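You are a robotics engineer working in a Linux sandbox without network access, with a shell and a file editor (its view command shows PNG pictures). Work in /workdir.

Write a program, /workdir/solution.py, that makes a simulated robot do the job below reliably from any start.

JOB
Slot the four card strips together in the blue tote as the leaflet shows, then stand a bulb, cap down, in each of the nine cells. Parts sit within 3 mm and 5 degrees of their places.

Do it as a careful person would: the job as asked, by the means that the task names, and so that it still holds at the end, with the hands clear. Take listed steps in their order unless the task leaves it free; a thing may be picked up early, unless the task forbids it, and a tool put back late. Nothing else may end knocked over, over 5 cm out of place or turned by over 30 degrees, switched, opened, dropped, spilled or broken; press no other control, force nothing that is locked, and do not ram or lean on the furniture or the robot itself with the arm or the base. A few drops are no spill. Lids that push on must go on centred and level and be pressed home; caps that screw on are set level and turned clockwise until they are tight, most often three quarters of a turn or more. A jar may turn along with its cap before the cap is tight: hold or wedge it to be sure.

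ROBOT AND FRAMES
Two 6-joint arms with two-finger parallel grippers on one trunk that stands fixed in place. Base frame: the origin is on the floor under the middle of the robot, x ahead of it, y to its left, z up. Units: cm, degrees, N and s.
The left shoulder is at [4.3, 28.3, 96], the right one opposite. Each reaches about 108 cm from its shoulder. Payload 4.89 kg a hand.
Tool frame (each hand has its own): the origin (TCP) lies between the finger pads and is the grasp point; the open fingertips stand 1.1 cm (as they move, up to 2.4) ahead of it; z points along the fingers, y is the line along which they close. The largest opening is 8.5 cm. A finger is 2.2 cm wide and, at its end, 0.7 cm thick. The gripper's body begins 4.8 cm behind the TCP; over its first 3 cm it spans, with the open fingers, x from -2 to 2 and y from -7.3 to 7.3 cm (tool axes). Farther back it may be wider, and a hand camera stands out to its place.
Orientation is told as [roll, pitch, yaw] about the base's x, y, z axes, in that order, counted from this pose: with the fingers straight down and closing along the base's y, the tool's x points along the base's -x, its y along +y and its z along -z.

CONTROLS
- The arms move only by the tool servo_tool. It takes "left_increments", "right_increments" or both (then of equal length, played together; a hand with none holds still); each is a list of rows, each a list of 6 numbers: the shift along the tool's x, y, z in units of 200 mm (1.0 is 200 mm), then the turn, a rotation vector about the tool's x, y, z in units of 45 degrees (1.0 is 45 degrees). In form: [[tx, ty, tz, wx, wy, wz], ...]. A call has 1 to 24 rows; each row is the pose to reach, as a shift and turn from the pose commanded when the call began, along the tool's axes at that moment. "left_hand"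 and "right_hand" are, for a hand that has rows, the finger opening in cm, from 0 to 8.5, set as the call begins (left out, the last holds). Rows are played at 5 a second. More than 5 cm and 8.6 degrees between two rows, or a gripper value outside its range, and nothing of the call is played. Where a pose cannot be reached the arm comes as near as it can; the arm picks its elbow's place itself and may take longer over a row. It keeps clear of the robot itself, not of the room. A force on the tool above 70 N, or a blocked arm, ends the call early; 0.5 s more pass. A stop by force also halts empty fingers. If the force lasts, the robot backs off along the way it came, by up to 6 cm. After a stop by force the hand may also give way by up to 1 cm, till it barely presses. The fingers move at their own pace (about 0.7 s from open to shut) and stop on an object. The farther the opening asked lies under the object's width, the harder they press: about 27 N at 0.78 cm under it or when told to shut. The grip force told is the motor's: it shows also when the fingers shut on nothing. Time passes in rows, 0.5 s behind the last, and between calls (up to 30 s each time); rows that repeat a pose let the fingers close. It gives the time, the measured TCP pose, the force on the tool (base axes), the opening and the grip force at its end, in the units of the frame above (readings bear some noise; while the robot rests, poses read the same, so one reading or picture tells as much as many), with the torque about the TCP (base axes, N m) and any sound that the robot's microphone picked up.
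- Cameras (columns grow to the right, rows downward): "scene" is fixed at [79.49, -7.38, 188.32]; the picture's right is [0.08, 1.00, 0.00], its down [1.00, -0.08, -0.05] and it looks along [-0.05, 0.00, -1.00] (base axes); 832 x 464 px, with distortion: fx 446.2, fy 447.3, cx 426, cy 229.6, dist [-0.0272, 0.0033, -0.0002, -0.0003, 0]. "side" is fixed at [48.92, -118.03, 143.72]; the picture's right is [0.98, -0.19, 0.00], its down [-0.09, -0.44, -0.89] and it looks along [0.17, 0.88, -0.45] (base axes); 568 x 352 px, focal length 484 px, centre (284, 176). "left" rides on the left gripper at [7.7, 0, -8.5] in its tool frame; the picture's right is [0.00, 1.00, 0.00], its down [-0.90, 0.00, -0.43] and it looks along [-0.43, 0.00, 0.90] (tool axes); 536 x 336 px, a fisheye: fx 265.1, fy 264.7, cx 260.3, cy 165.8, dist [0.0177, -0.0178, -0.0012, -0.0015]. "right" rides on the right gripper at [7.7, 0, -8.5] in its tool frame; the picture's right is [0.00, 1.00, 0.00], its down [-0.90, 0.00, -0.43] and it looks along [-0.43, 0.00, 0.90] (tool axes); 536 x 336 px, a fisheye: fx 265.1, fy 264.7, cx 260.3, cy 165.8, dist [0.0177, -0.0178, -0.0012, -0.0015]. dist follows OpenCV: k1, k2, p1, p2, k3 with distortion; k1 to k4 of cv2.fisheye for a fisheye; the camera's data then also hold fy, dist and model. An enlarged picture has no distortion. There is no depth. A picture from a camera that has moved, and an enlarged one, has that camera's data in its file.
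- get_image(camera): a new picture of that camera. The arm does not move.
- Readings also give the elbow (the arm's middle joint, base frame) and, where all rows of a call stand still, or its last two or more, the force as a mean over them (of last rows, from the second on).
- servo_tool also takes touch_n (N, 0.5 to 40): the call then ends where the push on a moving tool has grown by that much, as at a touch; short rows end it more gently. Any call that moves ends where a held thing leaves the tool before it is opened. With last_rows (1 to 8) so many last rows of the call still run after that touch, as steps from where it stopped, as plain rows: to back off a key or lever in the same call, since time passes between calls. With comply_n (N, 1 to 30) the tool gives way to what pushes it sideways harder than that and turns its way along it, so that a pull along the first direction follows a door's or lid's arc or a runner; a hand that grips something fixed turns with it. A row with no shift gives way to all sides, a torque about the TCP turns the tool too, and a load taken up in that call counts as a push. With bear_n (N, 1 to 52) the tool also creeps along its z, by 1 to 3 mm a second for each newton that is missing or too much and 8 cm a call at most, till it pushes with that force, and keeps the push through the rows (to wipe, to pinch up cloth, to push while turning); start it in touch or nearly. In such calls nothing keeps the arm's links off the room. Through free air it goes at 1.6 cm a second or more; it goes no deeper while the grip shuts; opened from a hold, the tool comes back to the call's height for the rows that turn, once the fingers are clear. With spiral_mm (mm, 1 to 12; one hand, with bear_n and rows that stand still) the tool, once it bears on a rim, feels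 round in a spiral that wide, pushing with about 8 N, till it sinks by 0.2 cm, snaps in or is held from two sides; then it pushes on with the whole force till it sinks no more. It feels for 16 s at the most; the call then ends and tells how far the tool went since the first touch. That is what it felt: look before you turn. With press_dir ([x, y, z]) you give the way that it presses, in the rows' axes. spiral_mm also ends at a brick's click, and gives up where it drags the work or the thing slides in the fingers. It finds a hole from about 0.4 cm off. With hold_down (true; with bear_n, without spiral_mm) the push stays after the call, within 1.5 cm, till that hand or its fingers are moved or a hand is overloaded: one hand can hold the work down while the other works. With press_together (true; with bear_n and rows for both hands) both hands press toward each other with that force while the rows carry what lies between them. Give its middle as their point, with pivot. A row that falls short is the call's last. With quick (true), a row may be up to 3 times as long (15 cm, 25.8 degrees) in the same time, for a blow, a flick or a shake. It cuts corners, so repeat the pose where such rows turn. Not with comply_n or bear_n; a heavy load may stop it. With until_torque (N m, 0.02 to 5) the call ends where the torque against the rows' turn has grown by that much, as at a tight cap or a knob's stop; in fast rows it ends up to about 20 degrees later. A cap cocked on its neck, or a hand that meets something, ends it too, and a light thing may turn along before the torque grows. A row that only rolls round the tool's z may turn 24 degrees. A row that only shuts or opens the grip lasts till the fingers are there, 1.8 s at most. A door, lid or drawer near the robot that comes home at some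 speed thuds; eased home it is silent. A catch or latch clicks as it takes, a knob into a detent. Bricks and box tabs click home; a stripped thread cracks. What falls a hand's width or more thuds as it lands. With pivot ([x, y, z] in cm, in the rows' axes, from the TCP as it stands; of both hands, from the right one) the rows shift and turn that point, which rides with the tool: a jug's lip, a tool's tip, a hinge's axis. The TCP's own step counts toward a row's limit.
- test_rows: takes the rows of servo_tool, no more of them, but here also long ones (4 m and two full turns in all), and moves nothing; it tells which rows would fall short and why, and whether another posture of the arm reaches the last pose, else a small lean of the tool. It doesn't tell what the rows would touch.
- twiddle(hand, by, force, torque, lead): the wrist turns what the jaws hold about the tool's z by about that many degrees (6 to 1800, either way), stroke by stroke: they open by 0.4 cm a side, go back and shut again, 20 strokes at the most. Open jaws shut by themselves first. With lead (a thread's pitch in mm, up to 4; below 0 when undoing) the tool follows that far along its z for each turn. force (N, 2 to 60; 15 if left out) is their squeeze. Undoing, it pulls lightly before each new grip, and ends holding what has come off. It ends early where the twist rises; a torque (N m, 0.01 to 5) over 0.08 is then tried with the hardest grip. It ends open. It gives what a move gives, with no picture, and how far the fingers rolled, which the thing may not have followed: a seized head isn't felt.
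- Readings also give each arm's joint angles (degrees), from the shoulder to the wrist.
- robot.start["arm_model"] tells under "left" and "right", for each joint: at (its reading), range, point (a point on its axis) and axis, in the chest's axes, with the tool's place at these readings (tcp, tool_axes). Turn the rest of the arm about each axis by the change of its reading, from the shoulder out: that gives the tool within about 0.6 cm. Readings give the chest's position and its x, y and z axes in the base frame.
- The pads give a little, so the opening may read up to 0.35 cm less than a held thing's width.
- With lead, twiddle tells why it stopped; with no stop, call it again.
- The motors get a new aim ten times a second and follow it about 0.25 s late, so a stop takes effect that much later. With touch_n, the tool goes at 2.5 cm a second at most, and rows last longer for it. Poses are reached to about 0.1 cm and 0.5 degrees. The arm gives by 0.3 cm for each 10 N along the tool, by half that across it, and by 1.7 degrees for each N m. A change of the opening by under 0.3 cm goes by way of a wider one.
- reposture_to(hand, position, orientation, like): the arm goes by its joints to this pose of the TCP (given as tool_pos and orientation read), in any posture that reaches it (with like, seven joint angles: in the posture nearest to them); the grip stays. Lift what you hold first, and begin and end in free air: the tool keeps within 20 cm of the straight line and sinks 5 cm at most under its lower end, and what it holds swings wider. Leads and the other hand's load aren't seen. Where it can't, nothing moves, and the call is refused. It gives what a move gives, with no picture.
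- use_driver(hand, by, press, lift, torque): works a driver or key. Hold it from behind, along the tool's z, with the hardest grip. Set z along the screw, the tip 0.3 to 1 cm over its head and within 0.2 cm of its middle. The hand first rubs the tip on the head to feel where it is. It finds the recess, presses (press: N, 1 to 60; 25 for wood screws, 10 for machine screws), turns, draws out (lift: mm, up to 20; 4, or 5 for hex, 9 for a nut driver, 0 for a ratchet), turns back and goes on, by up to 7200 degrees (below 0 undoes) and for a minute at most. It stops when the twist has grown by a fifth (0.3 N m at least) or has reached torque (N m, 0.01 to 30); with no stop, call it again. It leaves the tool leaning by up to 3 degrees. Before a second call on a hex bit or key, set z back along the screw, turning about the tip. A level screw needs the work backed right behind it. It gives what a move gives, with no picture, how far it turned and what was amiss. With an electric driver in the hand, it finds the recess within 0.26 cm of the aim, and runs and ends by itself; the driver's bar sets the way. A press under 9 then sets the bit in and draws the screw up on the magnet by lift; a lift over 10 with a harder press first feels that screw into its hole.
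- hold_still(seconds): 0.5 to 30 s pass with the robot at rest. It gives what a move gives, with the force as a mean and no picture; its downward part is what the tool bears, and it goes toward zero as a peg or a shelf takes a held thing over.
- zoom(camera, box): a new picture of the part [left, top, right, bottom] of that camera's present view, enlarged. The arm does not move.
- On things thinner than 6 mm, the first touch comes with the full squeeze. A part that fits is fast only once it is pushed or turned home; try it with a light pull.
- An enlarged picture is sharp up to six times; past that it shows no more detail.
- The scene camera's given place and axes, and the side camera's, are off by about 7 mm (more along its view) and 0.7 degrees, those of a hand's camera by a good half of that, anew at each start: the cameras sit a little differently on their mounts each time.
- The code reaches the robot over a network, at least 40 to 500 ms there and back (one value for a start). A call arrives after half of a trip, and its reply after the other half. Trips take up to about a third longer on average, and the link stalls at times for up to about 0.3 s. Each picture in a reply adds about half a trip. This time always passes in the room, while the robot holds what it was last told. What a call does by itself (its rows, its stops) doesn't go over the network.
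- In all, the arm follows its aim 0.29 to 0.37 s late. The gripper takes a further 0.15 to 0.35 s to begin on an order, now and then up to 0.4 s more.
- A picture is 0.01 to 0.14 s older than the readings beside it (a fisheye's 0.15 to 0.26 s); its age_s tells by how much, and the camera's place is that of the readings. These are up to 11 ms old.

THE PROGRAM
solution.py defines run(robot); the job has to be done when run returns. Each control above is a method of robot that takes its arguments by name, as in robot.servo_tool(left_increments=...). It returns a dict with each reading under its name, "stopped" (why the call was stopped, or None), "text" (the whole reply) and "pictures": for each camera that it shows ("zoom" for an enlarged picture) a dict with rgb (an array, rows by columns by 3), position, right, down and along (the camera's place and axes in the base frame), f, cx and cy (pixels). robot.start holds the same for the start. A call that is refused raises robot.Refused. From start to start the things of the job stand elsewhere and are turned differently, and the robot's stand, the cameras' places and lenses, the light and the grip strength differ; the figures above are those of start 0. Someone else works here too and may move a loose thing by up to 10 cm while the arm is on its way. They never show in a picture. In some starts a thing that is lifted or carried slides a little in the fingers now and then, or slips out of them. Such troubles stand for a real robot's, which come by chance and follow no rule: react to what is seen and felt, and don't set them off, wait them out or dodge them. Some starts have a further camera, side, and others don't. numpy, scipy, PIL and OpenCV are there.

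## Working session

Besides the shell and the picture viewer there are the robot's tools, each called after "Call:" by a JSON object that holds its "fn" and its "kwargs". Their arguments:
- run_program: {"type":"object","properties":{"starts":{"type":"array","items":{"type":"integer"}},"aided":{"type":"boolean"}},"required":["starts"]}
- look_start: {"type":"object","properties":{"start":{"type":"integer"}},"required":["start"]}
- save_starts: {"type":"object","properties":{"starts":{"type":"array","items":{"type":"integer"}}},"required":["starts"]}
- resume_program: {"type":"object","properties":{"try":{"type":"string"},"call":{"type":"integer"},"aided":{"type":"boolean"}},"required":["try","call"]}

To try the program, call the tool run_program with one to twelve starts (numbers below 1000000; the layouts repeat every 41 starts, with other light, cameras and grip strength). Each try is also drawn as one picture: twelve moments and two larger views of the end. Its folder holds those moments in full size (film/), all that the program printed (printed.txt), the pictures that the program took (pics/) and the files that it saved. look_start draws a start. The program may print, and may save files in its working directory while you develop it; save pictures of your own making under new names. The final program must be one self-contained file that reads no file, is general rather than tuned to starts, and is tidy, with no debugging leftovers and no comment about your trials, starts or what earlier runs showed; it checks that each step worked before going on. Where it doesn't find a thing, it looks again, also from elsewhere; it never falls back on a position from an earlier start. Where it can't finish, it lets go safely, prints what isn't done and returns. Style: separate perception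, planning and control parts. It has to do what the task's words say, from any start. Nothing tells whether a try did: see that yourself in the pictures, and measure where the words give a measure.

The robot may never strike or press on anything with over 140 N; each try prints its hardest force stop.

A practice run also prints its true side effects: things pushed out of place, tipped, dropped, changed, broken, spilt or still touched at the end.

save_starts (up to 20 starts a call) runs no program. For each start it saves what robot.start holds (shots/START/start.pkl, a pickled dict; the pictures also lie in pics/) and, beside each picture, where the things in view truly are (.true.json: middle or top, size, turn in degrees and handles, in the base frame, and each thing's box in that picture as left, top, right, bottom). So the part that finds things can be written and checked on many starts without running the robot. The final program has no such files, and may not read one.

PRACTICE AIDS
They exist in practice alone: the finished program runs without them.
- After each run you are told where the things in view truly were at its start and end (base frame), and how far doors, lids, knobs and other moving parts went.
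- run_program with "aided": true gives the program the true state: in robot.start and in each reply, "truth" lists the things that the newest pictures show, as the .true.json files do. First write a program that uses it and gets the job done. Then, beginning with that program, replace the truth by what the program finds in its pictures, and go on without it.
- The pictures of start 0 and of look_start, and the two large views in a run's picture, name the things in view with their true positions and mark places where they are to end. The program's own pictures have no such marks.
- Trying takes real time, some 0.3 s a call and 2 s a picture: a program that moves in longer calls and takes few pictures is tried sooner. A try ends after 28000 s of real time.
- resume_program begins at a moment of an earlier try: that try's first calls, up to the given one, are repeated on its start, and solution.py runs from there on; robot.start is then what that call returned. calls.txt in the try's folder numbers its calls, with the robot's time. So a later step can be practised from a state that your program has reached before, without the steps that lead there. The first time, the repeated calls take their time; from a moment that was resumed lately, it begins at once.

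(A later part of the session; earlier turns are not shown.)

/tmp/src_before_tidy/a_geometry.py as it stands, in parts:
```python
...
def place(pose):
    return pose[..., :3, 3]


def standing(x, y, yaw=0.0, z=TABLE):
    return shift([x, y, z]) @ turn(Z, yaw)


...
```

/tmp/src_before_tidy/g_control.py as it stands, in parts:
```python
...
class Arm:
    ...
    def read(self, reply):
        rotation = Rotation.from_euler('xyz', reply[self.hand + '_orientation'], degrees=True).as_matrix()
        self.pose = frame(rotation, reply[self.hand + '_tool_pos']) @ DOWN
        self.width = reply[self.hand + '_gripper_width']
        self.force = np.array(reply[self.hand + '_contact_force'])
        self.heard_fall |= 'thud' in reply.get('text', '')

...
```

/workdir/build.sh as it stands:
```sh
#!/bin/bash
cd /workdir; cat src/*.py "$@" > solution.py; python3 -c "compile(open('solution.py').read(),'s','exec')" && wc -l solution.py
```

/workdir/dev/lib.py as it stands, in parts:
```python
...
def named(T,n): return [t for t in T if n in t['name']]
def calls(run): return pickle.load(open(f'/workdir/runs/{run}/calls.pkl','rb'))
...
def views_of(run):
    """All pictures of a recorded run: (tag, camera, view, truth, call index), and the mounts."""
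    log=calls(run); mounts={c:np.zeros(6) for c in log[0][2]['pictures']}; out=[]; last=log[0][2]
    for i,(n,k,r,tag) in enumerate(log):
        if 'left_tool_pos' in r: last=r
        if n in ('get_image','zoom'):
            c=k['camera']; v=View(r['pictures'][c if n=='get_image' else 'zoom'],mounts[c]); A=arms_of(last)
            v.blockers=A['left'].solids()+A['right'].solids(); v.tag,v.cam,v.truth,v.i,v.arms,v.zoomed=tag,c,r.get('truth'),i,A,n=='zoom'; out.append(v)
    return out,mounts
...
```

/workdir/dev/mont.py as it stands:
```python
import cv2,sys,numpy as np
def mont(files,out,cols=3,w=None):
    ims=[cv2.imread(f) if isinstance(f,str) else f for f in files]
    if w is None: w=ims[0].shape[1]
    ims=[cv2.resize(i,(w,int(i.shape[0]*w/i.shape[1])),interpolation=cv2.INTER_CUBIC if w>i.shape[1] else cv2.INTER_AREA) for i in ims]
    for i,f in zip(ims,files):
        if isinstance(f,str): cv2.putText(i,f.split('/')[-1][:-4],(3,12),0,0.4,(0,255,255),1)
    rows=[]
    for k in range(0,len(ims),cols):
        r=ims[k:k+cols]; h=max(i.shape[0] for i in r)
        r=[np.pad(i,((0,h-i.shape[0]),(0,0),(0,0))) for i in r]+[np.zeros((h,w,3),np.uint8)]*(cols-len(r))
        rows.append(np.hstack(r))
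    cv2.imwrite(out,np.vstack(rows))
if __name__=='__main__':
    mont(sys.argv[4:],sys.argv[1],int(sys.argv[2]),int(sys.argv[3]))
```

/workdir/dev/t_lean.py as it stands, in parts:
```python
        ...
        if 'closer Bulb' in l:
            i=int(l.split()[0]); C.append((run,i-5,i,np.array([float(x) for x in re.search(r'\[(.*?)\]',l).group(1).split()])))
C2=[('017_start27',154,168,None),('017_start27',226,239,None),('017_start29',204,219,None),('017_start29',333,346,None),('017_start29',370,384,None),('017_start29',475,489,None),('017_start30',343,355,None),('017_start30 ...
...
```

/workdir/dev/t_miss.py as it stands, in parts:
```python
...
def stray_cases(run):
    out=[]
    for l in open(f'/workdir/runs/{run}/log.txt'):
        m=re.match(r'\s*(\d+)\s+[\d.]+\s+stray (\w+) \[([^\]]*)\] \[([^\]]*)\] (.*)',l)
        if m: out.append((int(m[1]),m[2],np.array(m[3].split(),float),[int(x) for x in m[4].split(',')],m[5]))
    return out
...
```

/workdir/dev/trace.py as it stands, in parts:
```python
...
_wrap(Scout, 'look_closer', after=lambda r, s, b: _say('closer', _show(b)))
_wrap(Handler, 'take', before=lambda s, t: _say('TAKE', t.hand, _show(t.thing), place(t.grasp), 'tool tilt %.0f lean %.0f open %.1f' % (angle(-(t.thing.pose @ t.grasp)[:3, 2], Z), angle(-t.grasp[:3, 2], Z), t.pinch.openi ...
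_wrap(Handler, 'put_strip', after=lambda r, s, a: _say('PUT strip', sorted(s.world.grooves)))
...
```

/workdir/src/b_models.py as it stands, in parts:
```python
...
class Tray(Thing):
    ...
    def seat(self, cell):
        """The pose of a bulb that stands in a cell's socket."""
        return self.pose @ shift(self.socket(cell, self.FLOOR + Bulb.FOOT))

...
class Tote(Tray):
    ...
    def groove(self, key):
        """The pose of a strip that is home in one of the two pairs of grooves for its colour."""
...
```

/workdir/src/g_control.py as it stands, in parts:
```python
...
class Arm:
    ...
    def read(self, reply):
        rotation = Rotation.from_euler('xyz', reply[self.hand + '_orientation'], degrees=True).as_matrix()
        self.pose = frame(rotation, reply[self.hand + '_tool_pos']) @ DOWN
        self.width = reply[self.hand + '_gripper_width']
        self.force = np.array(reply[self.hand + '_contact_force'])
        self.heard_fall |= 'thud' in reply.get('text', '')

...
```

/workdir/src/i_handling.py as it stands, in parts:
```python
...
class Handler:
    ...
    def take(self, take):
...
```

Call:
{"fn": "run_program", "kwargs": {"starts": [94,95,96,97,98,99,100,101,102,103,104,105], "aided": true}}

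```text
start 94: the program ran to its end; ended at 676 s after 295 calls; force stops 0; side effects: none; picture: runs/022_start94/film.png
truly, at the start (base frame, cm): divider tote middle [80.7, 0.2, 76.8], turned -74.0 degrees; white partition strip middle [79.0, 38.3, 78.1], turned -23.0 degrees; brown partition strip middle [77.0, 33.7, 78.1], turned -23.0 degrees; white partition strip middle [75.1, 29.1, 78.1], turned -23.0 degrees; brown partition strip middle [73.2, 24.5, 78.1], turned -23.0 degrees; pearl bulb middle [101.5, -40.0, 78.4], turned -165.0 degrees; pearl bulb middle [85.5, -30.5, 79.0], turned -53.0 degrees; pearl bulb middle [68.8, -47.1, 78.4], turned -64.0 degrees; pearl bulb middle [61.6, -6.5, 78.4], turned 104.0 degrees; pearl bulb middle [60.8, -38.5, 78.4], turned 16.0 degrees; pearl bulb middle [84.2, -45.3, 78.4], turned -156.0 degrees; pearl bulb middle [60.7, -19.0, 78.4], turned 6.0 degrees; pearl bulb middle [76.6, -25.6, 79.0], turned -56.0 degrees; pearl bulb middle [69.5, -38.5, 79.0], turned -154.0 degrees; strip holder middle [76.1, 31.4, 75.3], turned -113.0 degrees; bulb carrier middle [77.5, -30.5, 75.4], turned -90.0 degrees
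truly, at the end (base frame, cm): divider tote middle [80.7, 0.1, 76.8], turned -74.0 degrees; white partition strip middle [84.2, 1.2, 77.7], turned -74.0 degrees; brown partition strip middle [81.8, -3.7, 77.7], turned 16.0 degrees; white partition strip middle [77.1, -0.9, 77.7], turned -74.0 degrees; brown partition strip middle [79.6, 4.0, 77.7], turned 16.0 degrees; pearl bulb middle [85.4, 9.9, 78.8], turned -137.0 degrees; pearl bulb middle [87.8, 2.2, 78.8], turned 76.0 degrees; pearl bulb middle [71.3, 5.8, 78.8], turned 94.0 degrees; pearl bulb middle [80.7, 0.2, 78.8], turned 158.0 degrees; pearl bulb middle [75.8, -9.6, 78.8], turned 75.0 degrees; pearl bulb middle [90.0, -5.4, 78.8], turned -12.0 degrees; pearl bulb middle [73.5, -1.9, 78.8], turned -111.0 degrees; pearl bulb middle [78.4, 7.8, 78.8], turned -2.0 degrees; pearl bulb middle [82.9, -7.4, 78.8], turned -136.0 degrees
Done: four strips and nine bulbs are in the tote.
calls 295 t 676

start 95: the program ran to its end; ended at 758 s after 341 calls; force stops 0; side effects: none; picture: runs/022_start95/film.png
truly, at the start (base frame, cm): divider tote middle [69.2, 8.4, 76.8], turned -1.0 degrees; white partition strip middle [65.6, 39.5, 78.1], turned 9.0 degrees; brown partition strip middle [66.5, 34.6, 78.1], turned 9.0 degrees; white partition strip middle [67.3, 29.7, 78.1], turned 9.0 degrees; brown partition strip middle [68.1, 24.7, 78.1], turned 9.0 degrees; pearl bulb middle [94.8, -28.2, 78.4], turned -71.0 degrees; pearl bulb middle [55.7, -22.0, 78.4], turned -90.0 degrees; pearl bulb middle [78.8, -9.1, 78.4], turned -22.0 degrees; pearl bulb middle [87.6, 9.1, 78.4], turned -142.0 degrees; pearl bulb middle [72.2, -29.6, 79.0], turned 170.0 degrees; pearl bulb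 middle [68.4, -44.9, 78.4], turned -142.0 degrees; pearl bulb middle [56.8, -10.9, 78.4], turned 140.0 degrees; pearl bulb middle [63.3, -30.3, 79.0], turned -72.0 degrees; pearl bulb middle [56.1, -31.3, 78.4], turned 101.0 degrees; bulb carrier middle [72.5, -25.5, 75.4], turned -90.0 degrees; strip holder middle [66.9, 32.1, 75.3], turned -81.0 degrees
truly, at the end (base frame, cm): divider tote middle [69.4, 8.3, 76.8], turned -1.0 degrees; white partition strip middle [69.4, 4.6, 77.7], turned -1.0 degrees; brown partition strip middle [73.4, 8.3, 77.7], turned -91.0 degrees; white partition strip middle [69.5, 12.0, 77.7], turned -1.0 degrees; brown partition strip middle [65.5, 8.4, 77.7], turned -91.0 degrees; pearl bulb middle [77.5, 15.6, 78.8], turned 19.0 degrees; pearl bulb middle [69.3, 0.9, 78.8], turned -64.0 degrees; pearl bulb middle [77.4, 8.2, 78.8], turned -1.0 degrees; pearl bulb middle [61.3, 1.1, 78.8], turned -71.0 degrees; pearl bulb middle [69.5, 15.7, 78.8], turned -69.0 degrees; pearl bulb middle [77.3, 0.8, 78.8], turned -10.0 degrees; pearl bulb middle [69.4, 8.4, 78.8], turned 107.0 degrees; pearl bulb middle [61.5, 15.9, 78.8], turned -124.0 degrees; pearl bulb middle [61.5, 8.4, 78.8], turned -39.0 degrees
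Setback: the fingers did not get hold.
Done: four strips and nine bulbs are in the tote.
calls 341 t 758

start 96: the program ran to its end; ended at 664 s after 305 calls; force stops 0; side effects: none; picture: runs/022_start96/film.png
truly, at the start (base frame, cm): divider tote middle [65.1, 7.8, 76.8], turned -1.0 degrees; white partition strip middle [62.4, 48.3, 78.1], turned -15.0 degrees; brown partition strip middle [61.1, 43.4, 78.1], turned -15.0 degrees; white partition strip middle [59.8, 38.6, 78.1], turned -15.0 degrees; brown partition strip middle [58.4, 33.8, 78.1], turned -15.0 degrees; pearl bulb middle [84.6, -10.5, 78.4], turned -3.0 degrees; pearl bulb middle [75.3, -39.6, 78.4], turned 59.0 degrees; pearl bulb middle [86.0, -31.7, 78.4], turned 87.0 degrees; pearl bulb middle [71.3, -17.4, 79.0], turned -109.0 degrees; pearl bulb middle [50.8, -19.3, 78.4], turned -75.0 degrees; pearl bulb middle [83.9, -20.5, 76.0], turned 90.0 degrees; pearl bulb middle [51.9, -33.1, 78.4], turned 93.0 degrees; pearl bulb middle [50.4, -11.1, 78.4], turned -41.0 degrees; pearl bulb middle [71.1, -29.2, 79.0], turned 111.0 degrees; bulb carrier middle [67.5, -20.5, 75.4], turned -90.0 degrees; strip holder middle [60.4, 41.0, 75.3], turned -105.0 degrees
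truly, at the end (base frame, cm): divider tote middle [65.2, 7.9, 76.8], turned -1.0 degrees; white partition strip middle [65.1, 4.2, 77.7], turned -1.0 degrees; brown partition strip middle [69.2, 7.8, 77.7], turned -91.0 degrees; white partition strip middle [65.2, 11.6, 77.7], turned -1.0 degrees; brown partition strip middle [61.2, 7.9, 77.7], turned -91.0 degrees; pearl bulb middle [73.4, 15.2, 78.8], turned -51.0 degrees; pearl bulb middle [73.2, 0.4, 78.8], turned -179.0 degrees; pearl bulb middle [73.2, 7.7, 78.8], turned 33.0 degrees; pearl bulb middle [65.4, 15.2, 78.8], turned -123.0 degrees; pearl bulb middle [65.1, 0.6, 78.8], turned -59.0 degrees; pearl bulb middle [57.1, 0.7, 78.8], turned 162.0 degrees; pearl bulb middle [57.2, 8.0, 78.8], turned 134.0 degrees; pearl bulb middle [57.4, 15.4, 78.8], turned 16.0 degrees; pearl bulb middle [65.2, 7.8, 78.8], turned -172.0 degrees; strip holder middle [60.5, 41.2, 75.3], turned -106.0 degrees
Done: four strips and nine bulbs are in the tote.
calls 305 t 664

start 97: the program ran to its end; ended at 955 s after 381 calls; force stops 0; side effects: none; picture: runs/022_start97/film.png
truly, at the start (base frame, cm): divider tote middle [67.2, 1.2, 76.8], turned -90.0 degrees; white partition strip middle [65.6, 36.1, 78.1], turned 9.0 degrees; brown partition strip middle [66.3, 31.1, 78.1], turned 9.0 degrees; white partition strip middle [67.1, 26.2, 78.1], turned 9.0 degrees; brown partition strip middle [67.9, 21.2, 78.1], turned 9.0 degrees; pearl bulb middle [90.8, -19.1, 78.4], turned 33.0 degrees; pearl bulb middle [84.0, -30.3, 76.0], turned -102.0 degrees; pearl bulb middle [90.9, -47.3, 78.4], turned 14.0 degrees; pearl bulb middle [68.4, -49.8, 78.4], turned -20.0 degrees; pearl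 bulb middle [88.6, -27.2, 78.4], turned 17.0 degrees; pearl bulb middle [71.0, -17.5, 78.4], turned -56.0 degrees; pearl bulb middle [70.0, -28.4, 79.0], turned -91.0 degrees; pearl bulb middle [51.5, -46.6, 78.4], turned 138.0 degrees; pearl bulb middle [64.2, -38.8, 79.0], turned -119.0 degrees; bulb carrier middle [67.5, -30.5, 75.4], turned -90.0 degrees; strip holder middle [66.7, 28.7, 75.3], turned -81.0 degrees
truly, at the end (base frame, cm): divider tote middle [67.1, 1.0, 76.8], turned -90.0 degrees; white partition strip middle [70.8, 1.0, 77.7], turned -90.0 degrees; brown partition strip middle [67.1, -2.9, 77.7], turned 0.0 degrees; white partition strip middle [63.4, 1.0, 77.7], turned -90.0 degrees; brown partition strip middle [67.1, 5.0, 77.7], turned 0.0 degrees; pearl bulb middle [74.6, 9.0, 78.8], turned 30.0 degrees; pearl bulb middle [59.7, -7.0, 78.8], turned -20.0 degrees; pearl bulb middle [74.4, 0.9, 78.8], turned 151.0 degrees; pearl bulb middle [59.8, 9.1, 78.8], turned 122.0 degrees; pearl bulb middle [67.1, 9.0, 78.8], turned 132.0 degrees; pearl bulb middle [74.5, -7.0, 78.8], turned 26.0 degrees; pearl bulb middle [67.2, 1.0, 78.8], turned -35.0 degrees; pearl bulb middle [59.7, 1.1, 78.8], turned -86.0 degrees; pearl bulb middle [67.1, -6.9, 78.8], turned -168.0 degrees
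Setback: the fingers did not get hold.
Done: four strips and nine bulbs are in the tote.
calls 381 t 955

start 98: the program ran to its end; ended at 765 s after 300 calls; force stops 0; side effects: none; picture: runs/022_start98/film.png
truly, at the start (base frame, cm): divider tote middle [74.2, 0.7, 76.8], turned -92.0 degrees; white partition strip middle [70.5, 37.8, 78.1], turned 18.0 degrees; brown partition strip middle [72.0, 33.1, 78.1], turned 18.0 degrees; white partition strip middle [73.6, 28.3, 78.1], turned 18.0 degrees; brown partition strip middle [75.1, 23.6, 78.1], turned 18.0 degrees; pearl bulb middle [82.9, -48.3, 78.4], turned 175.0 degrees; pearl bulb middle [80.8, -34.0, 79.0], turned 24.0 degrees; pearl bulb middle [100.1, -26.2, 78.4], turned -173.0 degrees; pearl bulb middle [54.8, -20.9, 78.4], turned -97.0 degrees; pearl bulb middle [70.2, -47.7, 78.4], turned -124.0 degrees; pearl bulb middle [55.8, -28.9, 78.4], turned -43.0 degrees; pearl bulb middle [78.6, -17.4, 78.4], turned 77.0 degrees; pearl bulb middle [55.6, -46.8, 78.4], turned -47.0 degrees; pearl bulb middle [55.8, -10.4, 78.4], turned -30.0 degrees; strip holder middle [72.8, 30.7, 75.3], turned -72.0 degrees; bulb carrier middle [72.5, -30.5, 75.4], turned -90.0 degrees
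truly, at the end (base frame, cm): divider tote middle [74.3, 0.6, 76.8], turned -92.0 degrees; white partition strip middle [78.1, 0.6, 77.7], turned -92.0 degrees; brown partition strip middle [74.3, -3.3, 77.7], turned -2.0 degrees; white partition strip middle [70.7, 0.8, 77.7], turned -92.0 degrees; brown partition strip middle [74.5, 4.6, 77.7], turned -2.0 degrees; pearl bulb middle [81.7, 0.5, 78.8], turned 130.0 degrees; pearl bulb middle [81.5, -7.5, 78.8], turned 66.0 degrees; pearl bulb middle [82.0, 8.5, 78.8], turned -151.0 degrees; pearl bulb middle [74.1, -7.3, 78.8], turned -120.0 degrees; pearl bulb middle [74.4, 0.7, 78.8], turned -164.0 degrees; pearl bulb middle [67.0, 0.9, 78.8], turned -17.0 degrees; pearl bulb middle [74.5, 8.6, 78.8], turned 128.0 degrees; pearl bulb middle [66.7, -7.1, 78.8], turned 99.0 degrees; pearl bulb middle [67.2, 8.7, 78.8], turned -69.0 degrees
Done: four strips and nine bulbs are in the tote.
calls 300 t 764

start 99: the program ran to its end; ended at 680 s after 310 calls; force stops 0; side effects: none; picture: runs/022_start99/film.png
truly, at the start (base frame, cm): divider tote middle [75.1, 13.5, 76.8], turned -172.0 degrees; white partition strip middle [78.5, 53.1, 78.1], turned 8.0 degrees; brown partition strip middle [79.2, 48.1, 78.1], turned 8.0 degrees; white partition strip middle [79.8, 43.2, 78.1], turned 8.0 degrees; brown partition strip middle [80.5, 38.2, 78.1], turned 8.0 degrees; pearl bulb middle [67.9, -5.1, 79.0], turned 66.0 degrees; pearl bulb middle [80.5, -15.5, 79.0], turned -53.0 degrees; pearl bulb middle [53.5, -14.3, 78.4], turned -146.0 degrees; pearl bulb middle [55.7, 10.0, 78.4], turned -117.0 degrees; pearl bulb middle [68.6, -34.9, 78.4], turned -59.0 degrees; pearl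 bulb middle [95.7, -28.0, 78.4], turned -10.0 degrees; pearl bulb middle [57.1, -4.2, 78.4], turned 165.0 degrees; pearl bulb middle [96.4, -13.5, 78.4], turned -80.0 degrees; pearl bulb middle [55.8, -33.7, 78.4], turned 121.0 degrees; bulb carrier middle [72.5, -15.5, 75.4], turned -90.0 degrees
truly, at the end (base frame, cm): divider tote middle [75.2, 13.5, 76.8], turned -172.0 degrees; white partition strip middle [75.6, 9.9, 77.7], turned 8.0 degrees; brown partition strip middle [79.1, 14.1, 77.7], turned -82.0 degrees; white partition strip middle [74.6, 17.2, 77.7], turned 8.0 degrees; brown partition strip middle [71.2, 13.0, 77.7], turned -82.0 degrees; pearl bulb middle [75.3, 13.5, 78.8], turned 96.0 degrees; pearl bulb middle [83.0, 14.6, 78.8], turned 87.0 degrees; pearl bulb middle [67.3, 12.5, 78.8], turned -11.0 degrees; pearl bulb middle [84.1, 7.3, 78.8], turned -162.0 degrees; pearl bulb middle [76.2, 6.2, 78.8], turned 1.0 degrees; pearl bulb middle [82.1, 22.0, 78.8], turned 104.0 degrees; pearl bulb middle [66.3, 19.8, 78.8], turned 125.0 degrees; pearl bulb middle [74.2, 20.7, 78.8], turned -80.0 degrees; pearl bulb middle [68.2, 5.2, 78.8], turned 83.0 degrees
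Done: four strips and nine bulbs are in the tote.
calls 310 t 680

start 100: the program ran to its end; ended at 794 s after 339 calls; force stops 0; side effects: none; picture: runs/022_start100/film.png
truly, at the start (base frame, cm): divider tote middle [75.8, -0.7, 76.8], turned -99.0 degrees; white partition strip middle [85.7, 37.4, 78.1], turned -5.0 degrees; brown partition strip middle [85.2, 32.4, 78.1], turned -5.0 degrees; white partition strip middle [84.8, 27.4, 78.1], turned -5.0 degrees; brown partition strip middle [84.4, 22.5, 78.1], turned -5.0 degrees; pearl bulb middle [88.0, -19.9, 76.0], turned -11.0 degrees; pearl bulb middle [56.2, -8.1, 78.4], turned 12.0 degrees; pearl bulb middle [67.7, -23.3, 79.0], turned 91.0 degrees; pearl bulb middle [57.6, -27.3, 78.4], turned 62.0 degrees; pearl bulb middle [76.4, -33.1, 79.0], turned -177.0 degrees; pearl bulb middle [85.2, -50.8, 78.4], turned 15.0 degrees; pearl bulb middle [88.3, -30.3, 78.4], turned 100.0 degrees; pearl bulb middle [62.6, -49.5, 78.4], turned -32.0 degrees; pearl bulb middle [59.9, -39.3, 78.4], turned -82.0 degrees; bulb carrier middle [72.5, -30.5, 75.4], turned -90.0 degrees
truly, at the end (base frame, cm): divider tote middle [75.8, -0.8, 76.8], turned -99.0 degrees; white partition strip middle [79.5, -1.4, 77.7], turned -99.0 degrees; brown partition strip middle [75.2, -4.8, 77.7], turned -9.0 degrees; white partition strip middle [72.1, -0.3, 77.7], turned -99.0 degrees; brown partition strip middle [76.5, 3.1, 77.7], turned -9.0 degrees; pearl bulb middle [67.2, -7.7, 78.8], turned 35.0 degrees; pearl bulb middle [69.8, 8.1, 78.8], turned -35.0 degrees; pearl bulb middle [81.9, -9.8, 78.8], turned 75.0 degrees; pearl bulb middle [68.4, 0.2, 78.8], turned -170.0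 degrees; pearl bulb middle [76.9, 7.0, 78.8], turned 86.0 degrees; pearl bulb middle [83.1, -1.9, 78.8], turned -37.0 degrees; pearl bulb middle [84.3, 5.9, 78.8], turned 129.0 degrees; pearl bulb middle [75.7, -0.8, 78.8], turned -79.0 degrees; pearl bulb middle [74.5, -8.7, 78.8], turned -53.0 degrees
Done: four strips and nine bulbs are in the tote.
calls 339 t 794

start 101: the program ran to its end; ended at 823 s after 343 calls; force stops 0; side effects: none; picture: runs/022_start101/film.png
truly, at the start (base frame, cm): divider tote middle [71.5, 13.5, 76.8], turned -81.0 degrees; white partition strip middle [62.4, 48.3, 78.1], turned 3.0 degrees; brown partition strip middle [62.7, 43.3, 78.1], turned 3.0 degrees; white partition strip middle [62.9, 38.3, 78.1], turned 3.0 degrees; brown partition strip middle [63.2, 33.3, 78.1], turned 3.0 degrees; pearl bulb middle [69.0, -33.9, 78.4], turned 93.0 degrees; pearl bulb middle [89.5, -24.5, 78.4], turned 0.0 degrees; pearl bulb middle [51.8, -26.0, 78.4], turned 50.0 degrees; pearl bulb middle [84.0, -15.8, 78.4], turned 121.0 degrees; pearl bulb middle [50.8, -7.9, 78.4], turned 90.0 degrees; pearl bulb middle [84.4, -6.2, 78.4], turned 42.0 degrees; pearl bulb middle [51.0, -1.0, 78.4], turned -172.0 degrees; pearl bulb middle [70.2, -18.8, 79.0], turned -149.0 degrees; pearl bulb middle [53.7, -35.5, 78.4], turned -83.0 degrees; strip holder middle [62.8, 40.8, 75.3], turned -87.0 degrees; bulb carrier middle [67.5, -15.5, 75.4], turned -90.0 degrees
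truly, at the end (base frame, cm): divider tote middle [71.6, 13.5, 76.8], turned -80.0 degrees; white partition strip middle [75.2, 14.1, 77.7], turned -81.0 degrees; brown partition strip middle [72.2, 9.6, 77.7], turned 10.0 degrees; white partition strip middle [68.0, 12.9, 77.7], turned -81.0 degrees; brown partition strip middle [71.0, 17.5, 77.7], turned 10.0 degrees; pearl bulb middle [80.2, 6.9, 78.8], turned -141.0 degrees; pearl bulb middle [77.5, 22.5, 78.8], turned 87.0 degrees; pearl bulb middle [72.8, 5.7, 78.8], turned -159.0 degrees; pearl bulb middle [78.9, 14.8, 78.8], turned -112.0 degrees; pearl bulb middle [63.0, 20.1, 78.8], turned 57.0 degrees; pearl bulb middle [65.7, 4.4, 78.8], turned 18.0 degrees; pearl bulb middle [71.6, 13.6, 78.8], turned 156.0 degrees; pearl bulb middle [70.2, 21.4, 78.8], turned -101.0 degrees; pearl bulb middle [64.4, 12.2, 78.8], turned 34.0 degrees; strip holder middle [62.8, 40.8, 75.3], turned -87.0 degrees
Setback: the fingers did not get hold.
Done: four strips and nine bulbs are in the tote.
calls 343 t 822

start 102: the program ran to its end; ended at 904 s after 391 calls; force stops 0; side effects: none; picture: runs/022_start102/film.png
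truly, at the start (base frame, cm): divider tote middle [80.7, -0.1, 76.8], turned 87.0 degrees; white partition strip middle [83.2, 31.7, 78.1], turned -2.0 degrees; brown partition strip middle [83.0, 26.7, 78.1], turned -2.0 degrees; white partition strip middle [82.9, 21.7, 78.1], turned -2.0 degrees; brown partition strip middle [82.7, 16.7, 78.1], turned -2.0 degrees; pearl bulb middle [70.0, -48.8, 78.4], turned -41.0 degrees; pearl bulb middle [101.0, -30.5, 78.4], turned -167.0 degrees; pearl bulb middle [65.3, -30.0, 78.4], turned 0.0 degrees; pearl bulb middle [78.2, -48.6, 78.4], turned 77.0 degrees; pearl bulb middle [90.6, -51.1, 78.4], turned 153.0 degrees; pearl bulb middle [92.6, -17.8, 78.4], turned 178.0 degrees; pearl bulb middle [72.5, -16.4, 77.0], turned -77.0 degrees; pearl bulb middle [83.0, -27.3, 79.0], turned -155.0 degrees; pearl bulb middle [86.3, -38.3, 79.0], turned 33.0 degrees; bulb carrier middle [82.5, -30.5, 75.4], turned -90.0 degrees; strip holder middle [82.9, 24.2, 75.3], turned -92.0 degrees
truly, at the end (base frame, cm): divider tote middle [80.7, 0.0, 76.8], turned 87.0 degrees; white partition strip middle [84.4, -0.3, 77.7], turned -93.0 degrees; brown partition strip middle [80.5, -4.1, 77.7], turned -3.0 degrees; white partition strip middle [77.0, 0.2, 77.7], turned -93.0 degrees; brown partition strip middle [80.9, 3.9, 77.7], turned -3.0 degrees; pearl bulb middle [73.7, 8.4, 78.8], turned -6.0 degrees; pearl bulb middle [88.4, 7.5, 78.8], turned -146.0 degrees; pearl bulb middle [80.3, -7.9, 78.8], turned -37.0 degrees; pearl bulb middle [80.6, 0.0, 78.8], turned 87.0 degrees; pearl bulb middle [88.1, -0.5, 78.8], turned -162.0 degrees; pearl bulb middle [72.8, -7.6, 78.8], turned 87.0 degrees; pearl bulb middle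 [73.2, 0.4, 78.8], turned 28.0 degrees; pearl bulb middle [87.6, -8.4, 78.8], turned -56.0 degrees; pearl bulb middle [81.1, 8.1, 78.8], turned 92.0 degrees
Setback: the thing to be taken is no longer in its place.
Done: four strips and nine bulbs are in the tote.
calls 391 t 904

start 103: the program ran to its end; ended at 762 s after 326 calls; force stops 0; side effects: none; picture: runs/022_start103/film.png
truly, at the start (base frame, cm): divider tote middle [87.1, -1.2, 76.8], turned -11.0 degrees; white partition strip middle [87.8, 36.7, 78.1], turned -14.0 degrees; brown partition strip middle [86.6, 31.9, 78.1], turned -14.0 degrees; white partition strip middle [85.4, 27.0, 78.1], turned -14.0 degrees; brown partition strip middle [84.2, 22.2, 78.1], turned -14.0 degrees; pearl bulb middle [95.5, -22.5, 79.0], turned -90.0 degrees; pearl bulb middle [106.7, -22.8, 78.4], turned -90.0 degrees; pearl bulb middle [82.6, -47.8, 78.4], turned 32.0 degrees; pearl bulb middle [87.5, -22.5, 79.0], turned 21.0 degrees; pearl bulb middle [87.5, -30.5, 79.0], turned 58.0 degrees; pearl bulb middle [109.0, -32.5, 78.4], turned -39.0 degrees; pearl bulb middle [71.1, -33.1, 78.4], turned -37.0 degrees; pearl bulb middle [71.5, -20.7, 78.4], turned 124.0 degrees; pearl bulb middle [73.7, -49.0, 78.4], turned -172.0 degrees; strip holder middle [86.0, 29.5, 75.3], turned -104.0 degrees; bulb carrier middle [87.5, -30.5, 75.4], turned -90.0 degrees
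truly, at the end (base frame, cm): divider tote middle [87.1, -1.3, 76.8], turned -11.0 degrees; white partition strip middle [86.3, -4.9, 77.7], turned -11.0 degrees; brown partition strip middle [83.2, -0.5, 77.7], turned -101.0 degrees; white partition strip middle [87.8, 2.4, 77.7], turned -11.0 degrees; brown partition strip middle [91.0, -2.0, 77.7], turned 79.0 degrees; pearl bulb middle [88.6, 6.0, 78.8], turned -94.0 degrees; pearl bulb middle [94.9, -2.7, 78.8], turned -63.0 degrees; pearl bulb middle [80.6, 7.5, 78.8], turned 73.0 degrees; pearl bulb middle [93.5, -10.1, 78.8], turned -153.0 degrees; pearl bulb middle [87.1, -1.3, 78.8], turned -151.0 degrees; pearl bulb middle [96.3, 4.4, 78.8], turned -8.0 degrees; pearl bulb middle [77.9, -7.0, 78.8], turned -31.0 degrees; pearl bulb middle [85.7, -8.5, 78.8], turned 46.0 degrees; pearl bulb middle [79.2, 0.4, 78.8], turned 115.0 degrees
Done: four strips and nine bulbs are in the tote.
calls 326 t 761

start 104: the program ran to its end; ended at 757 s after 340 calls; force stops 0; side effects: none; picture: runs/022_start104/film.png
truly, at the start (base frame, cm): divider tote middle [74.9, 11.3, 76.8], turned 177.0 degrees; white partition strip middle [84.7, 49.3, 78.1], turned -23.0 degrees; brown partition strip middle [82.8, 44.7, 78.1], turned -23.0 degrees; white partition strip middle [80.8, 40.1, 78.1], turned -23.0 degrees; brown partition strip middle [78.8, 35.5, 78.1], turned -23.0 degrees; pearl bulb middle [95.0, -9.2, 78.4], turned 26.0 degrees; pearl bulb middle [98.9, -18.1, 78.4], turned 89.0 degrees; pearl bulb middle [78.6, -41.9, 78.4], turned 46.0 degrees; pearl bulb middle [67.5, -22.2, 78.4], turned 133.0 degrees; pearl bulb middle [82.5, -20.5, 79.0], turned 58.0 degrees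; pearl bulb middle [82.0, -32.6, 78.4], turned -99.0 degrees; pearl bulb middle [85.9, -5.4, 78.4], turned 168.0 degrees; pearl bulb middle [65.9, -7.9, 78.4], turned -72.0 degrees; pearl bulb middle [70.2, -40.1, 78.4], turned -111.0 degrees; strip holder middle [81.8, 42.4, 75.3], turned -113.0 degrees; bulb carrier middle [82.5, -20.5, 75.4], turned -90.0 degrees
truly, at the end (base frame, cm): divider tote middle [75.2, 11.3, 76.8], turned 177.0 degrees; white partition strip middle [75.1, 7.7, 77.7], turned -3.0 degrees; brown partition strip middle [71.3, 11.6, 77.7], turned -93.0 degrees; white partition strip middle [75.5, 15.1, 77.7], turned -3.0 degrees; brown partition strip middle [79.3, 11.2, 77.7], turned -93.0 degrees; pearl bulb middle [83.3, 10.9, 78.8], turned 85.0 degrees; pearl bulb middle [83.7, 18.3, 78.8], turned 177.0 degrees; pearl bulb middle [67.8, 19.1, 78.8], turned -9.0 degrees; pearl bulb middle [67.3, 11.8, 78.8], turned 162.0 degrees; pearl bulb middle [82.8, 3.4, 78.8], turned -28.0 degrees; pearl bulb middle [75.3, 11.3, 78.8], turned -4.0 degrees; pearl bulb middle [75.6, 18.7, 78.8], turned 162.0 degrees; pearl bulb middle [74.9, 4.0, 78.8], turned -89.0 degrees; pearl bulb middle [66.9, 4.3, 78.8], turned 133.0 degrees
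Setback: the fingers did not get hold.
Done: four strips and nine bulbs are in the tote.
calls 340 t 757

start 105: the program ran to its end; ended at 841 s after 342 calls; force stops 0; side effects: none; picture: runs/022_start105/film.png
truly, at the start (base frame, cm): divider tote middle [74.4, 4.7, 76.8], turned 96.0 degrees; white partition strip middle [71.5, 37.9, 78.1], turned -8.0 degrees; brown partition strip middle [70.8, 32.9, 78.1], turned -8.0 degrees; white partition strip middle [70.1, 28.0, 78.1], turned -8.0 degrees; brown partition strip middle [69.4, 23.0, 78.1], turned -8.0 degrees; pearl bulb middle [77.4, -16.7, 79.0], turned -38.0 degrees; pearl bulb middle [87.3, -44.1, 78.4], turned 170.0 degrees; pearl bulb middle [69.1, -25.2, 79.0], turned -31.0 degrees; pearl bulb middle [80.6, -25.5, 79.0], turned -166.0 degrees; pearl bulb middle [89.4, -16.0, 78.4], turned 179.0 degrees; pearl bulb middle [56.4, -27.9, 78.4], turned 149.0 degrees; pearl bulb middle [55.6, 9.4, 78.4], turned -143.0 degrees; pearl bulb middle [74.0, -13.1, 76.2], turned -59.0 degrees; pearl bulb middle [61.2, -42.1, 78.4], turned -109.0 degrees; strip holder middle [70.5, 30.5, 75.3], turned -98.0 degrees; bulb carrier middle [72.5, -25.5, 75.4], turned -90.0 degrees
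truly, at the end (base frame, cm): divider tote middle [74.6, 4.6, 76.8], turned 96.0 degrees; white partition strip middle [78.3, 4.9, 77.7], turned -84.0 degrees; brown partition strip middle [75.0, 0.5, 77.7], turned 6.0 degrees; white partition strip middle [70.9, 4.1, 77.7], turned -84.0 degrees; brown partition strip middle [74.1, 8.5, 77.7], turned 6.0 degrees; pearl bulb middle [82.8, -2.7, 78.8], turned -14.0 degrees; pearl bulb middle [82.0, 5.3, 78.8], turned 39.0 degrees; pearl bulb middle [66.5, 11.8, 78.8], turned 97.0 degrees; pearl bulb middle [73.8, 12.4, 78.8], turned -152.0 degrees; pearl bulb middle [81.2, 13.3, 78.8], turned -172.0 degrees; pearl bulb middle [67.3, 3.9, 78.8], turned 42.0 degrees; pearl bulb middle [74.6, 4.6, 78.8], turned -144.0 degrees; pearl bulb middle [68.0, -4.1, 78.8], turned -127.0 degrees; pearl bulb middle [75.4, -3.5, 78.8], turned 39.0 degrees
Done: four strips and nine bulbs are in the tote.
calls 342 t 841
```

```bash
cd /workdir/dev; cat > why.py <<'E'
"""What moved around each setback, by the truth of an aided try."""
from lib import *
import re
for run in sys.argv[1:]:
    L=calls(run); log=open(f'/workdir/runs/{run}/log.txt').read().split('\n')
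    for k,l in enumerate(log):
        if 'SETBACK' not in l: continue
        i=int(l.split()[0]); take=[x for x in log[:k] if 'TAKE' in x][-1]; hand=take.split()[3]
        at=np.array([float(x) for x in re.search(r'\[(.*?)\]',take).group(1).split()]); name='pearl' if 'Bulb' in take else 'partition'
        print(run,l[:70],'|',' '.join(take.split()[2:9]), take[take.index('tool tilt'):])
        last=None
        for j in range(max(i-7,1),i+1):
            r=L[j][2]; T=named(r.get('truth') or [],name)
            if not T: continue
            t=min(T,key=lambda t:np.linalg.norm(t['centre']-at)); now=(t['centre'],t.get('tilt'))
            if now!=last or 'thud' in r.get('text','') or j==i-1: print('    ',j,L[j][0],r.get(hand+'_tool_pos'),r.get(hand+'_gripper_width'),now,'thud'*('thud' in r.get('text','')))
            last=now
E
python3 why.py 022_start95 022_start97 022_start101 022_start102 022_start104
```

```text
022_start95 120  256.1 SETBACK in seize the fingers did not get hold | TAKE left Bulb [87.45 9.16 80.35] yaw tool tilt 0 lean 0 open 6.5
     113 get_image None None ([87.6, 9.1, 78.4], 0) 
     117 servo_tool [87.53, 8.96, 86.4] 6.49 ([86.2, 4.1, 76.0], 78) thud
     119 servo_tool [87.5, 9.0, 81.51] 3.84 ([86.2, 4.1, 76.0], 78) 
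022_start97 158  382.6 SETBACK in seize the fingers did not get hold | TAKE right Bulb [ 88.34 -27.27 80.35] tool tilt 0 lean 0 open 6.5
     151 get_image None None ([88.6, -27.2, 78.4], 0) 
     155 servo_tool [88.49, -27.23, 86.53] 6.53 ([88.5, -27.6, 78.0], 32) 
     156 servo_tool [88.38, -27.03, 81.47] 6.53 ([86.6, -29.0, 76.0], 79) thud
     157 servo_tool [88.39, -27.04, 81.48] 3.82 ([86.6, -29.0, 76.0], 79) 
022_start101 120  291.7 SETBACK in seize the fingers did not get hold | TAKE left Bulb [84.47 -6.2 80.35] yaw tool tilt 10 lean 10 open 6.5
     113 servo_tool [70.92, 17.59, 87.15] 6.51 ([84.4, -6.2, 78.4], 0) 
     117 servo_tool [83.74, -5.45, 86.46] 6.52 ([86.8, -8.7, 77.9], 139) 
     118 servo_tool [84.22, -5.92, 81.5] 6.57 ([84.1, -5.9, 76.0], 79) 
     119 servo_tool [84.23, -5.92, 81.49] 3.86 ([84.1, -5.9, 76.0], 79) 
022_start102 135  312.7 SETBACK in take the thing to be taken is no longer in its p | TAKE right Bulb [ 92.61 -17.85 80.35] tool tilt 10 lean 10 open 6.5
     128 servo_tool [88.15, 7.1, 84.96] 4.83 ([92.6, -17.8, 78.4], 0) 
     134 servo_tool [85.82, 5.48, 89.46] 6.56 ([92.6, -17.8, 78.4], 0) 
     135 servo_tool [91.04, -17.43, 89.56] 6.56 ([96.6, -14.4, 76.0], 78) thud
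022_start104 281  604.1 SETBACK in seize the fingers did not get hold | TAKE right Bulb [ 70.3 -40.28 80.35] tool tilt 0 lean 0 open 6.5
     274 get_image None None ([70.2, -40.1, 78.4], 0) 
     278 servo_tool [70.47, -40.19, 86.6] 6.47 ([64.7, -38.4, 76.0], 79) thud
     280 servo_tool [70.23, -40.1, 81.52] 3.78 ([64.7, -38.4, 76.0], 79) 
```

```bash
cd /workdir/dev; cat > final2.py <<'E'
from lib import *
for run in sys.argv[1:]:
    log=calls(run)
    last=[r['truth'] for n,k,r,_ in log if r.get('truth') and len(named(r['truth'],'pearl'))>=9 and named(r['truth'],'tote') and len(named(r['truth'],'partition'))==4][-1]
    t=named(last,'tote')[0]; tote=Tote(standing(*t['centre'][:2],t['yaw']))
    B=[(min(np.linalg.norm(np.array(b['centre'])-place(tote.seat(c))+1.97*Z) for c in Tote.CELLS),b['tilt']) for b in named(last,'pearl')]
    S=[(min(np.linalg.norm(np.array(b['centre'])-place(tote.groove(c))) for c in Tote.GROOVES),b['tilt']) for b in named(last,'partition')]
    print(run[4:],np.max(B,0),np.max(S,0),end=' | ')
E
python3 final2.py $(ls ../runs | grep "^02[12]_")
```

```text
start82 [0.14 0.  ] [0.14 0.  ] | start83 [0.2 0. ] [0.14 1.  ] | start84 [0.17 0.  ] [0.14 1.  ] | start85 [0.17 0.  ] [0.06 0.  ] | start86 [0.1 0. ] [0.14 0.  ] | start87 [0.14 0.  ] [0.1 0. ] | start88 [0.2 0. ] [0.11 0.  ] | start89 [0.16 0.  ] [0.08 0.  ] | start90 [0.13 0.  ] [0.08 0.  ] | start91 [0.14 2.  ] [0.14 1.  ] | start92 [0.23 0.  ] [0.08 0.  ] | start93 [0.16 0.  ] [0.12 0.  ] | start100 [0.18 0.  ] [0.09 0.  ] | start101 [0.21 0.  ] [0.11 0.  ] | start102 [0.15 0.  ] [0.11 0.  ] | start103 [0.18 0.  ] [0.1 0. ] | start104 [0.2 0. ] [0.15 0.  ] | start105 [0.16 0.  ] [0.12 1.  ] | start94 [0.22 0.  ] [0.1 0. ] | start95 [0.11 0.  ] [0.1 0. ] | start96 [0.14 0.  ] [0.07 1.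  ] | start97 [0.14 0.  ] [0.1 0. ] | start98 [0.18 0.  ] [0.17 1.  ] | start99 [0.18 0.  ] [0.13 1.  ] | 
```

```bash
cd /workdir; ./build.sh; grep -n "print(\|open(\|import " solution.py; grep -n '.\{121,\}' solution.py | wc -l; md5sum solution.py; cp solution.py /workdir/dev/final_v1.py
```

```text
2483 solution.py
7:import collections
8:import copy
9:import itertools
11:import cv2
12:import numpy as np
13:from scipy import ndimage, spatial
14:from scipy.spatial.transform import Rotation
2462:                print(f'Setback: {setback}.')
2475:                print(f'Setback: {setback}.')
2483:    print(f'Not done: {left}.' if left else 'Done: four strips and nine bulbs are in the tote.')
0
0ecfe65b8787612b9f6bcba078676ca0  solution.py
```

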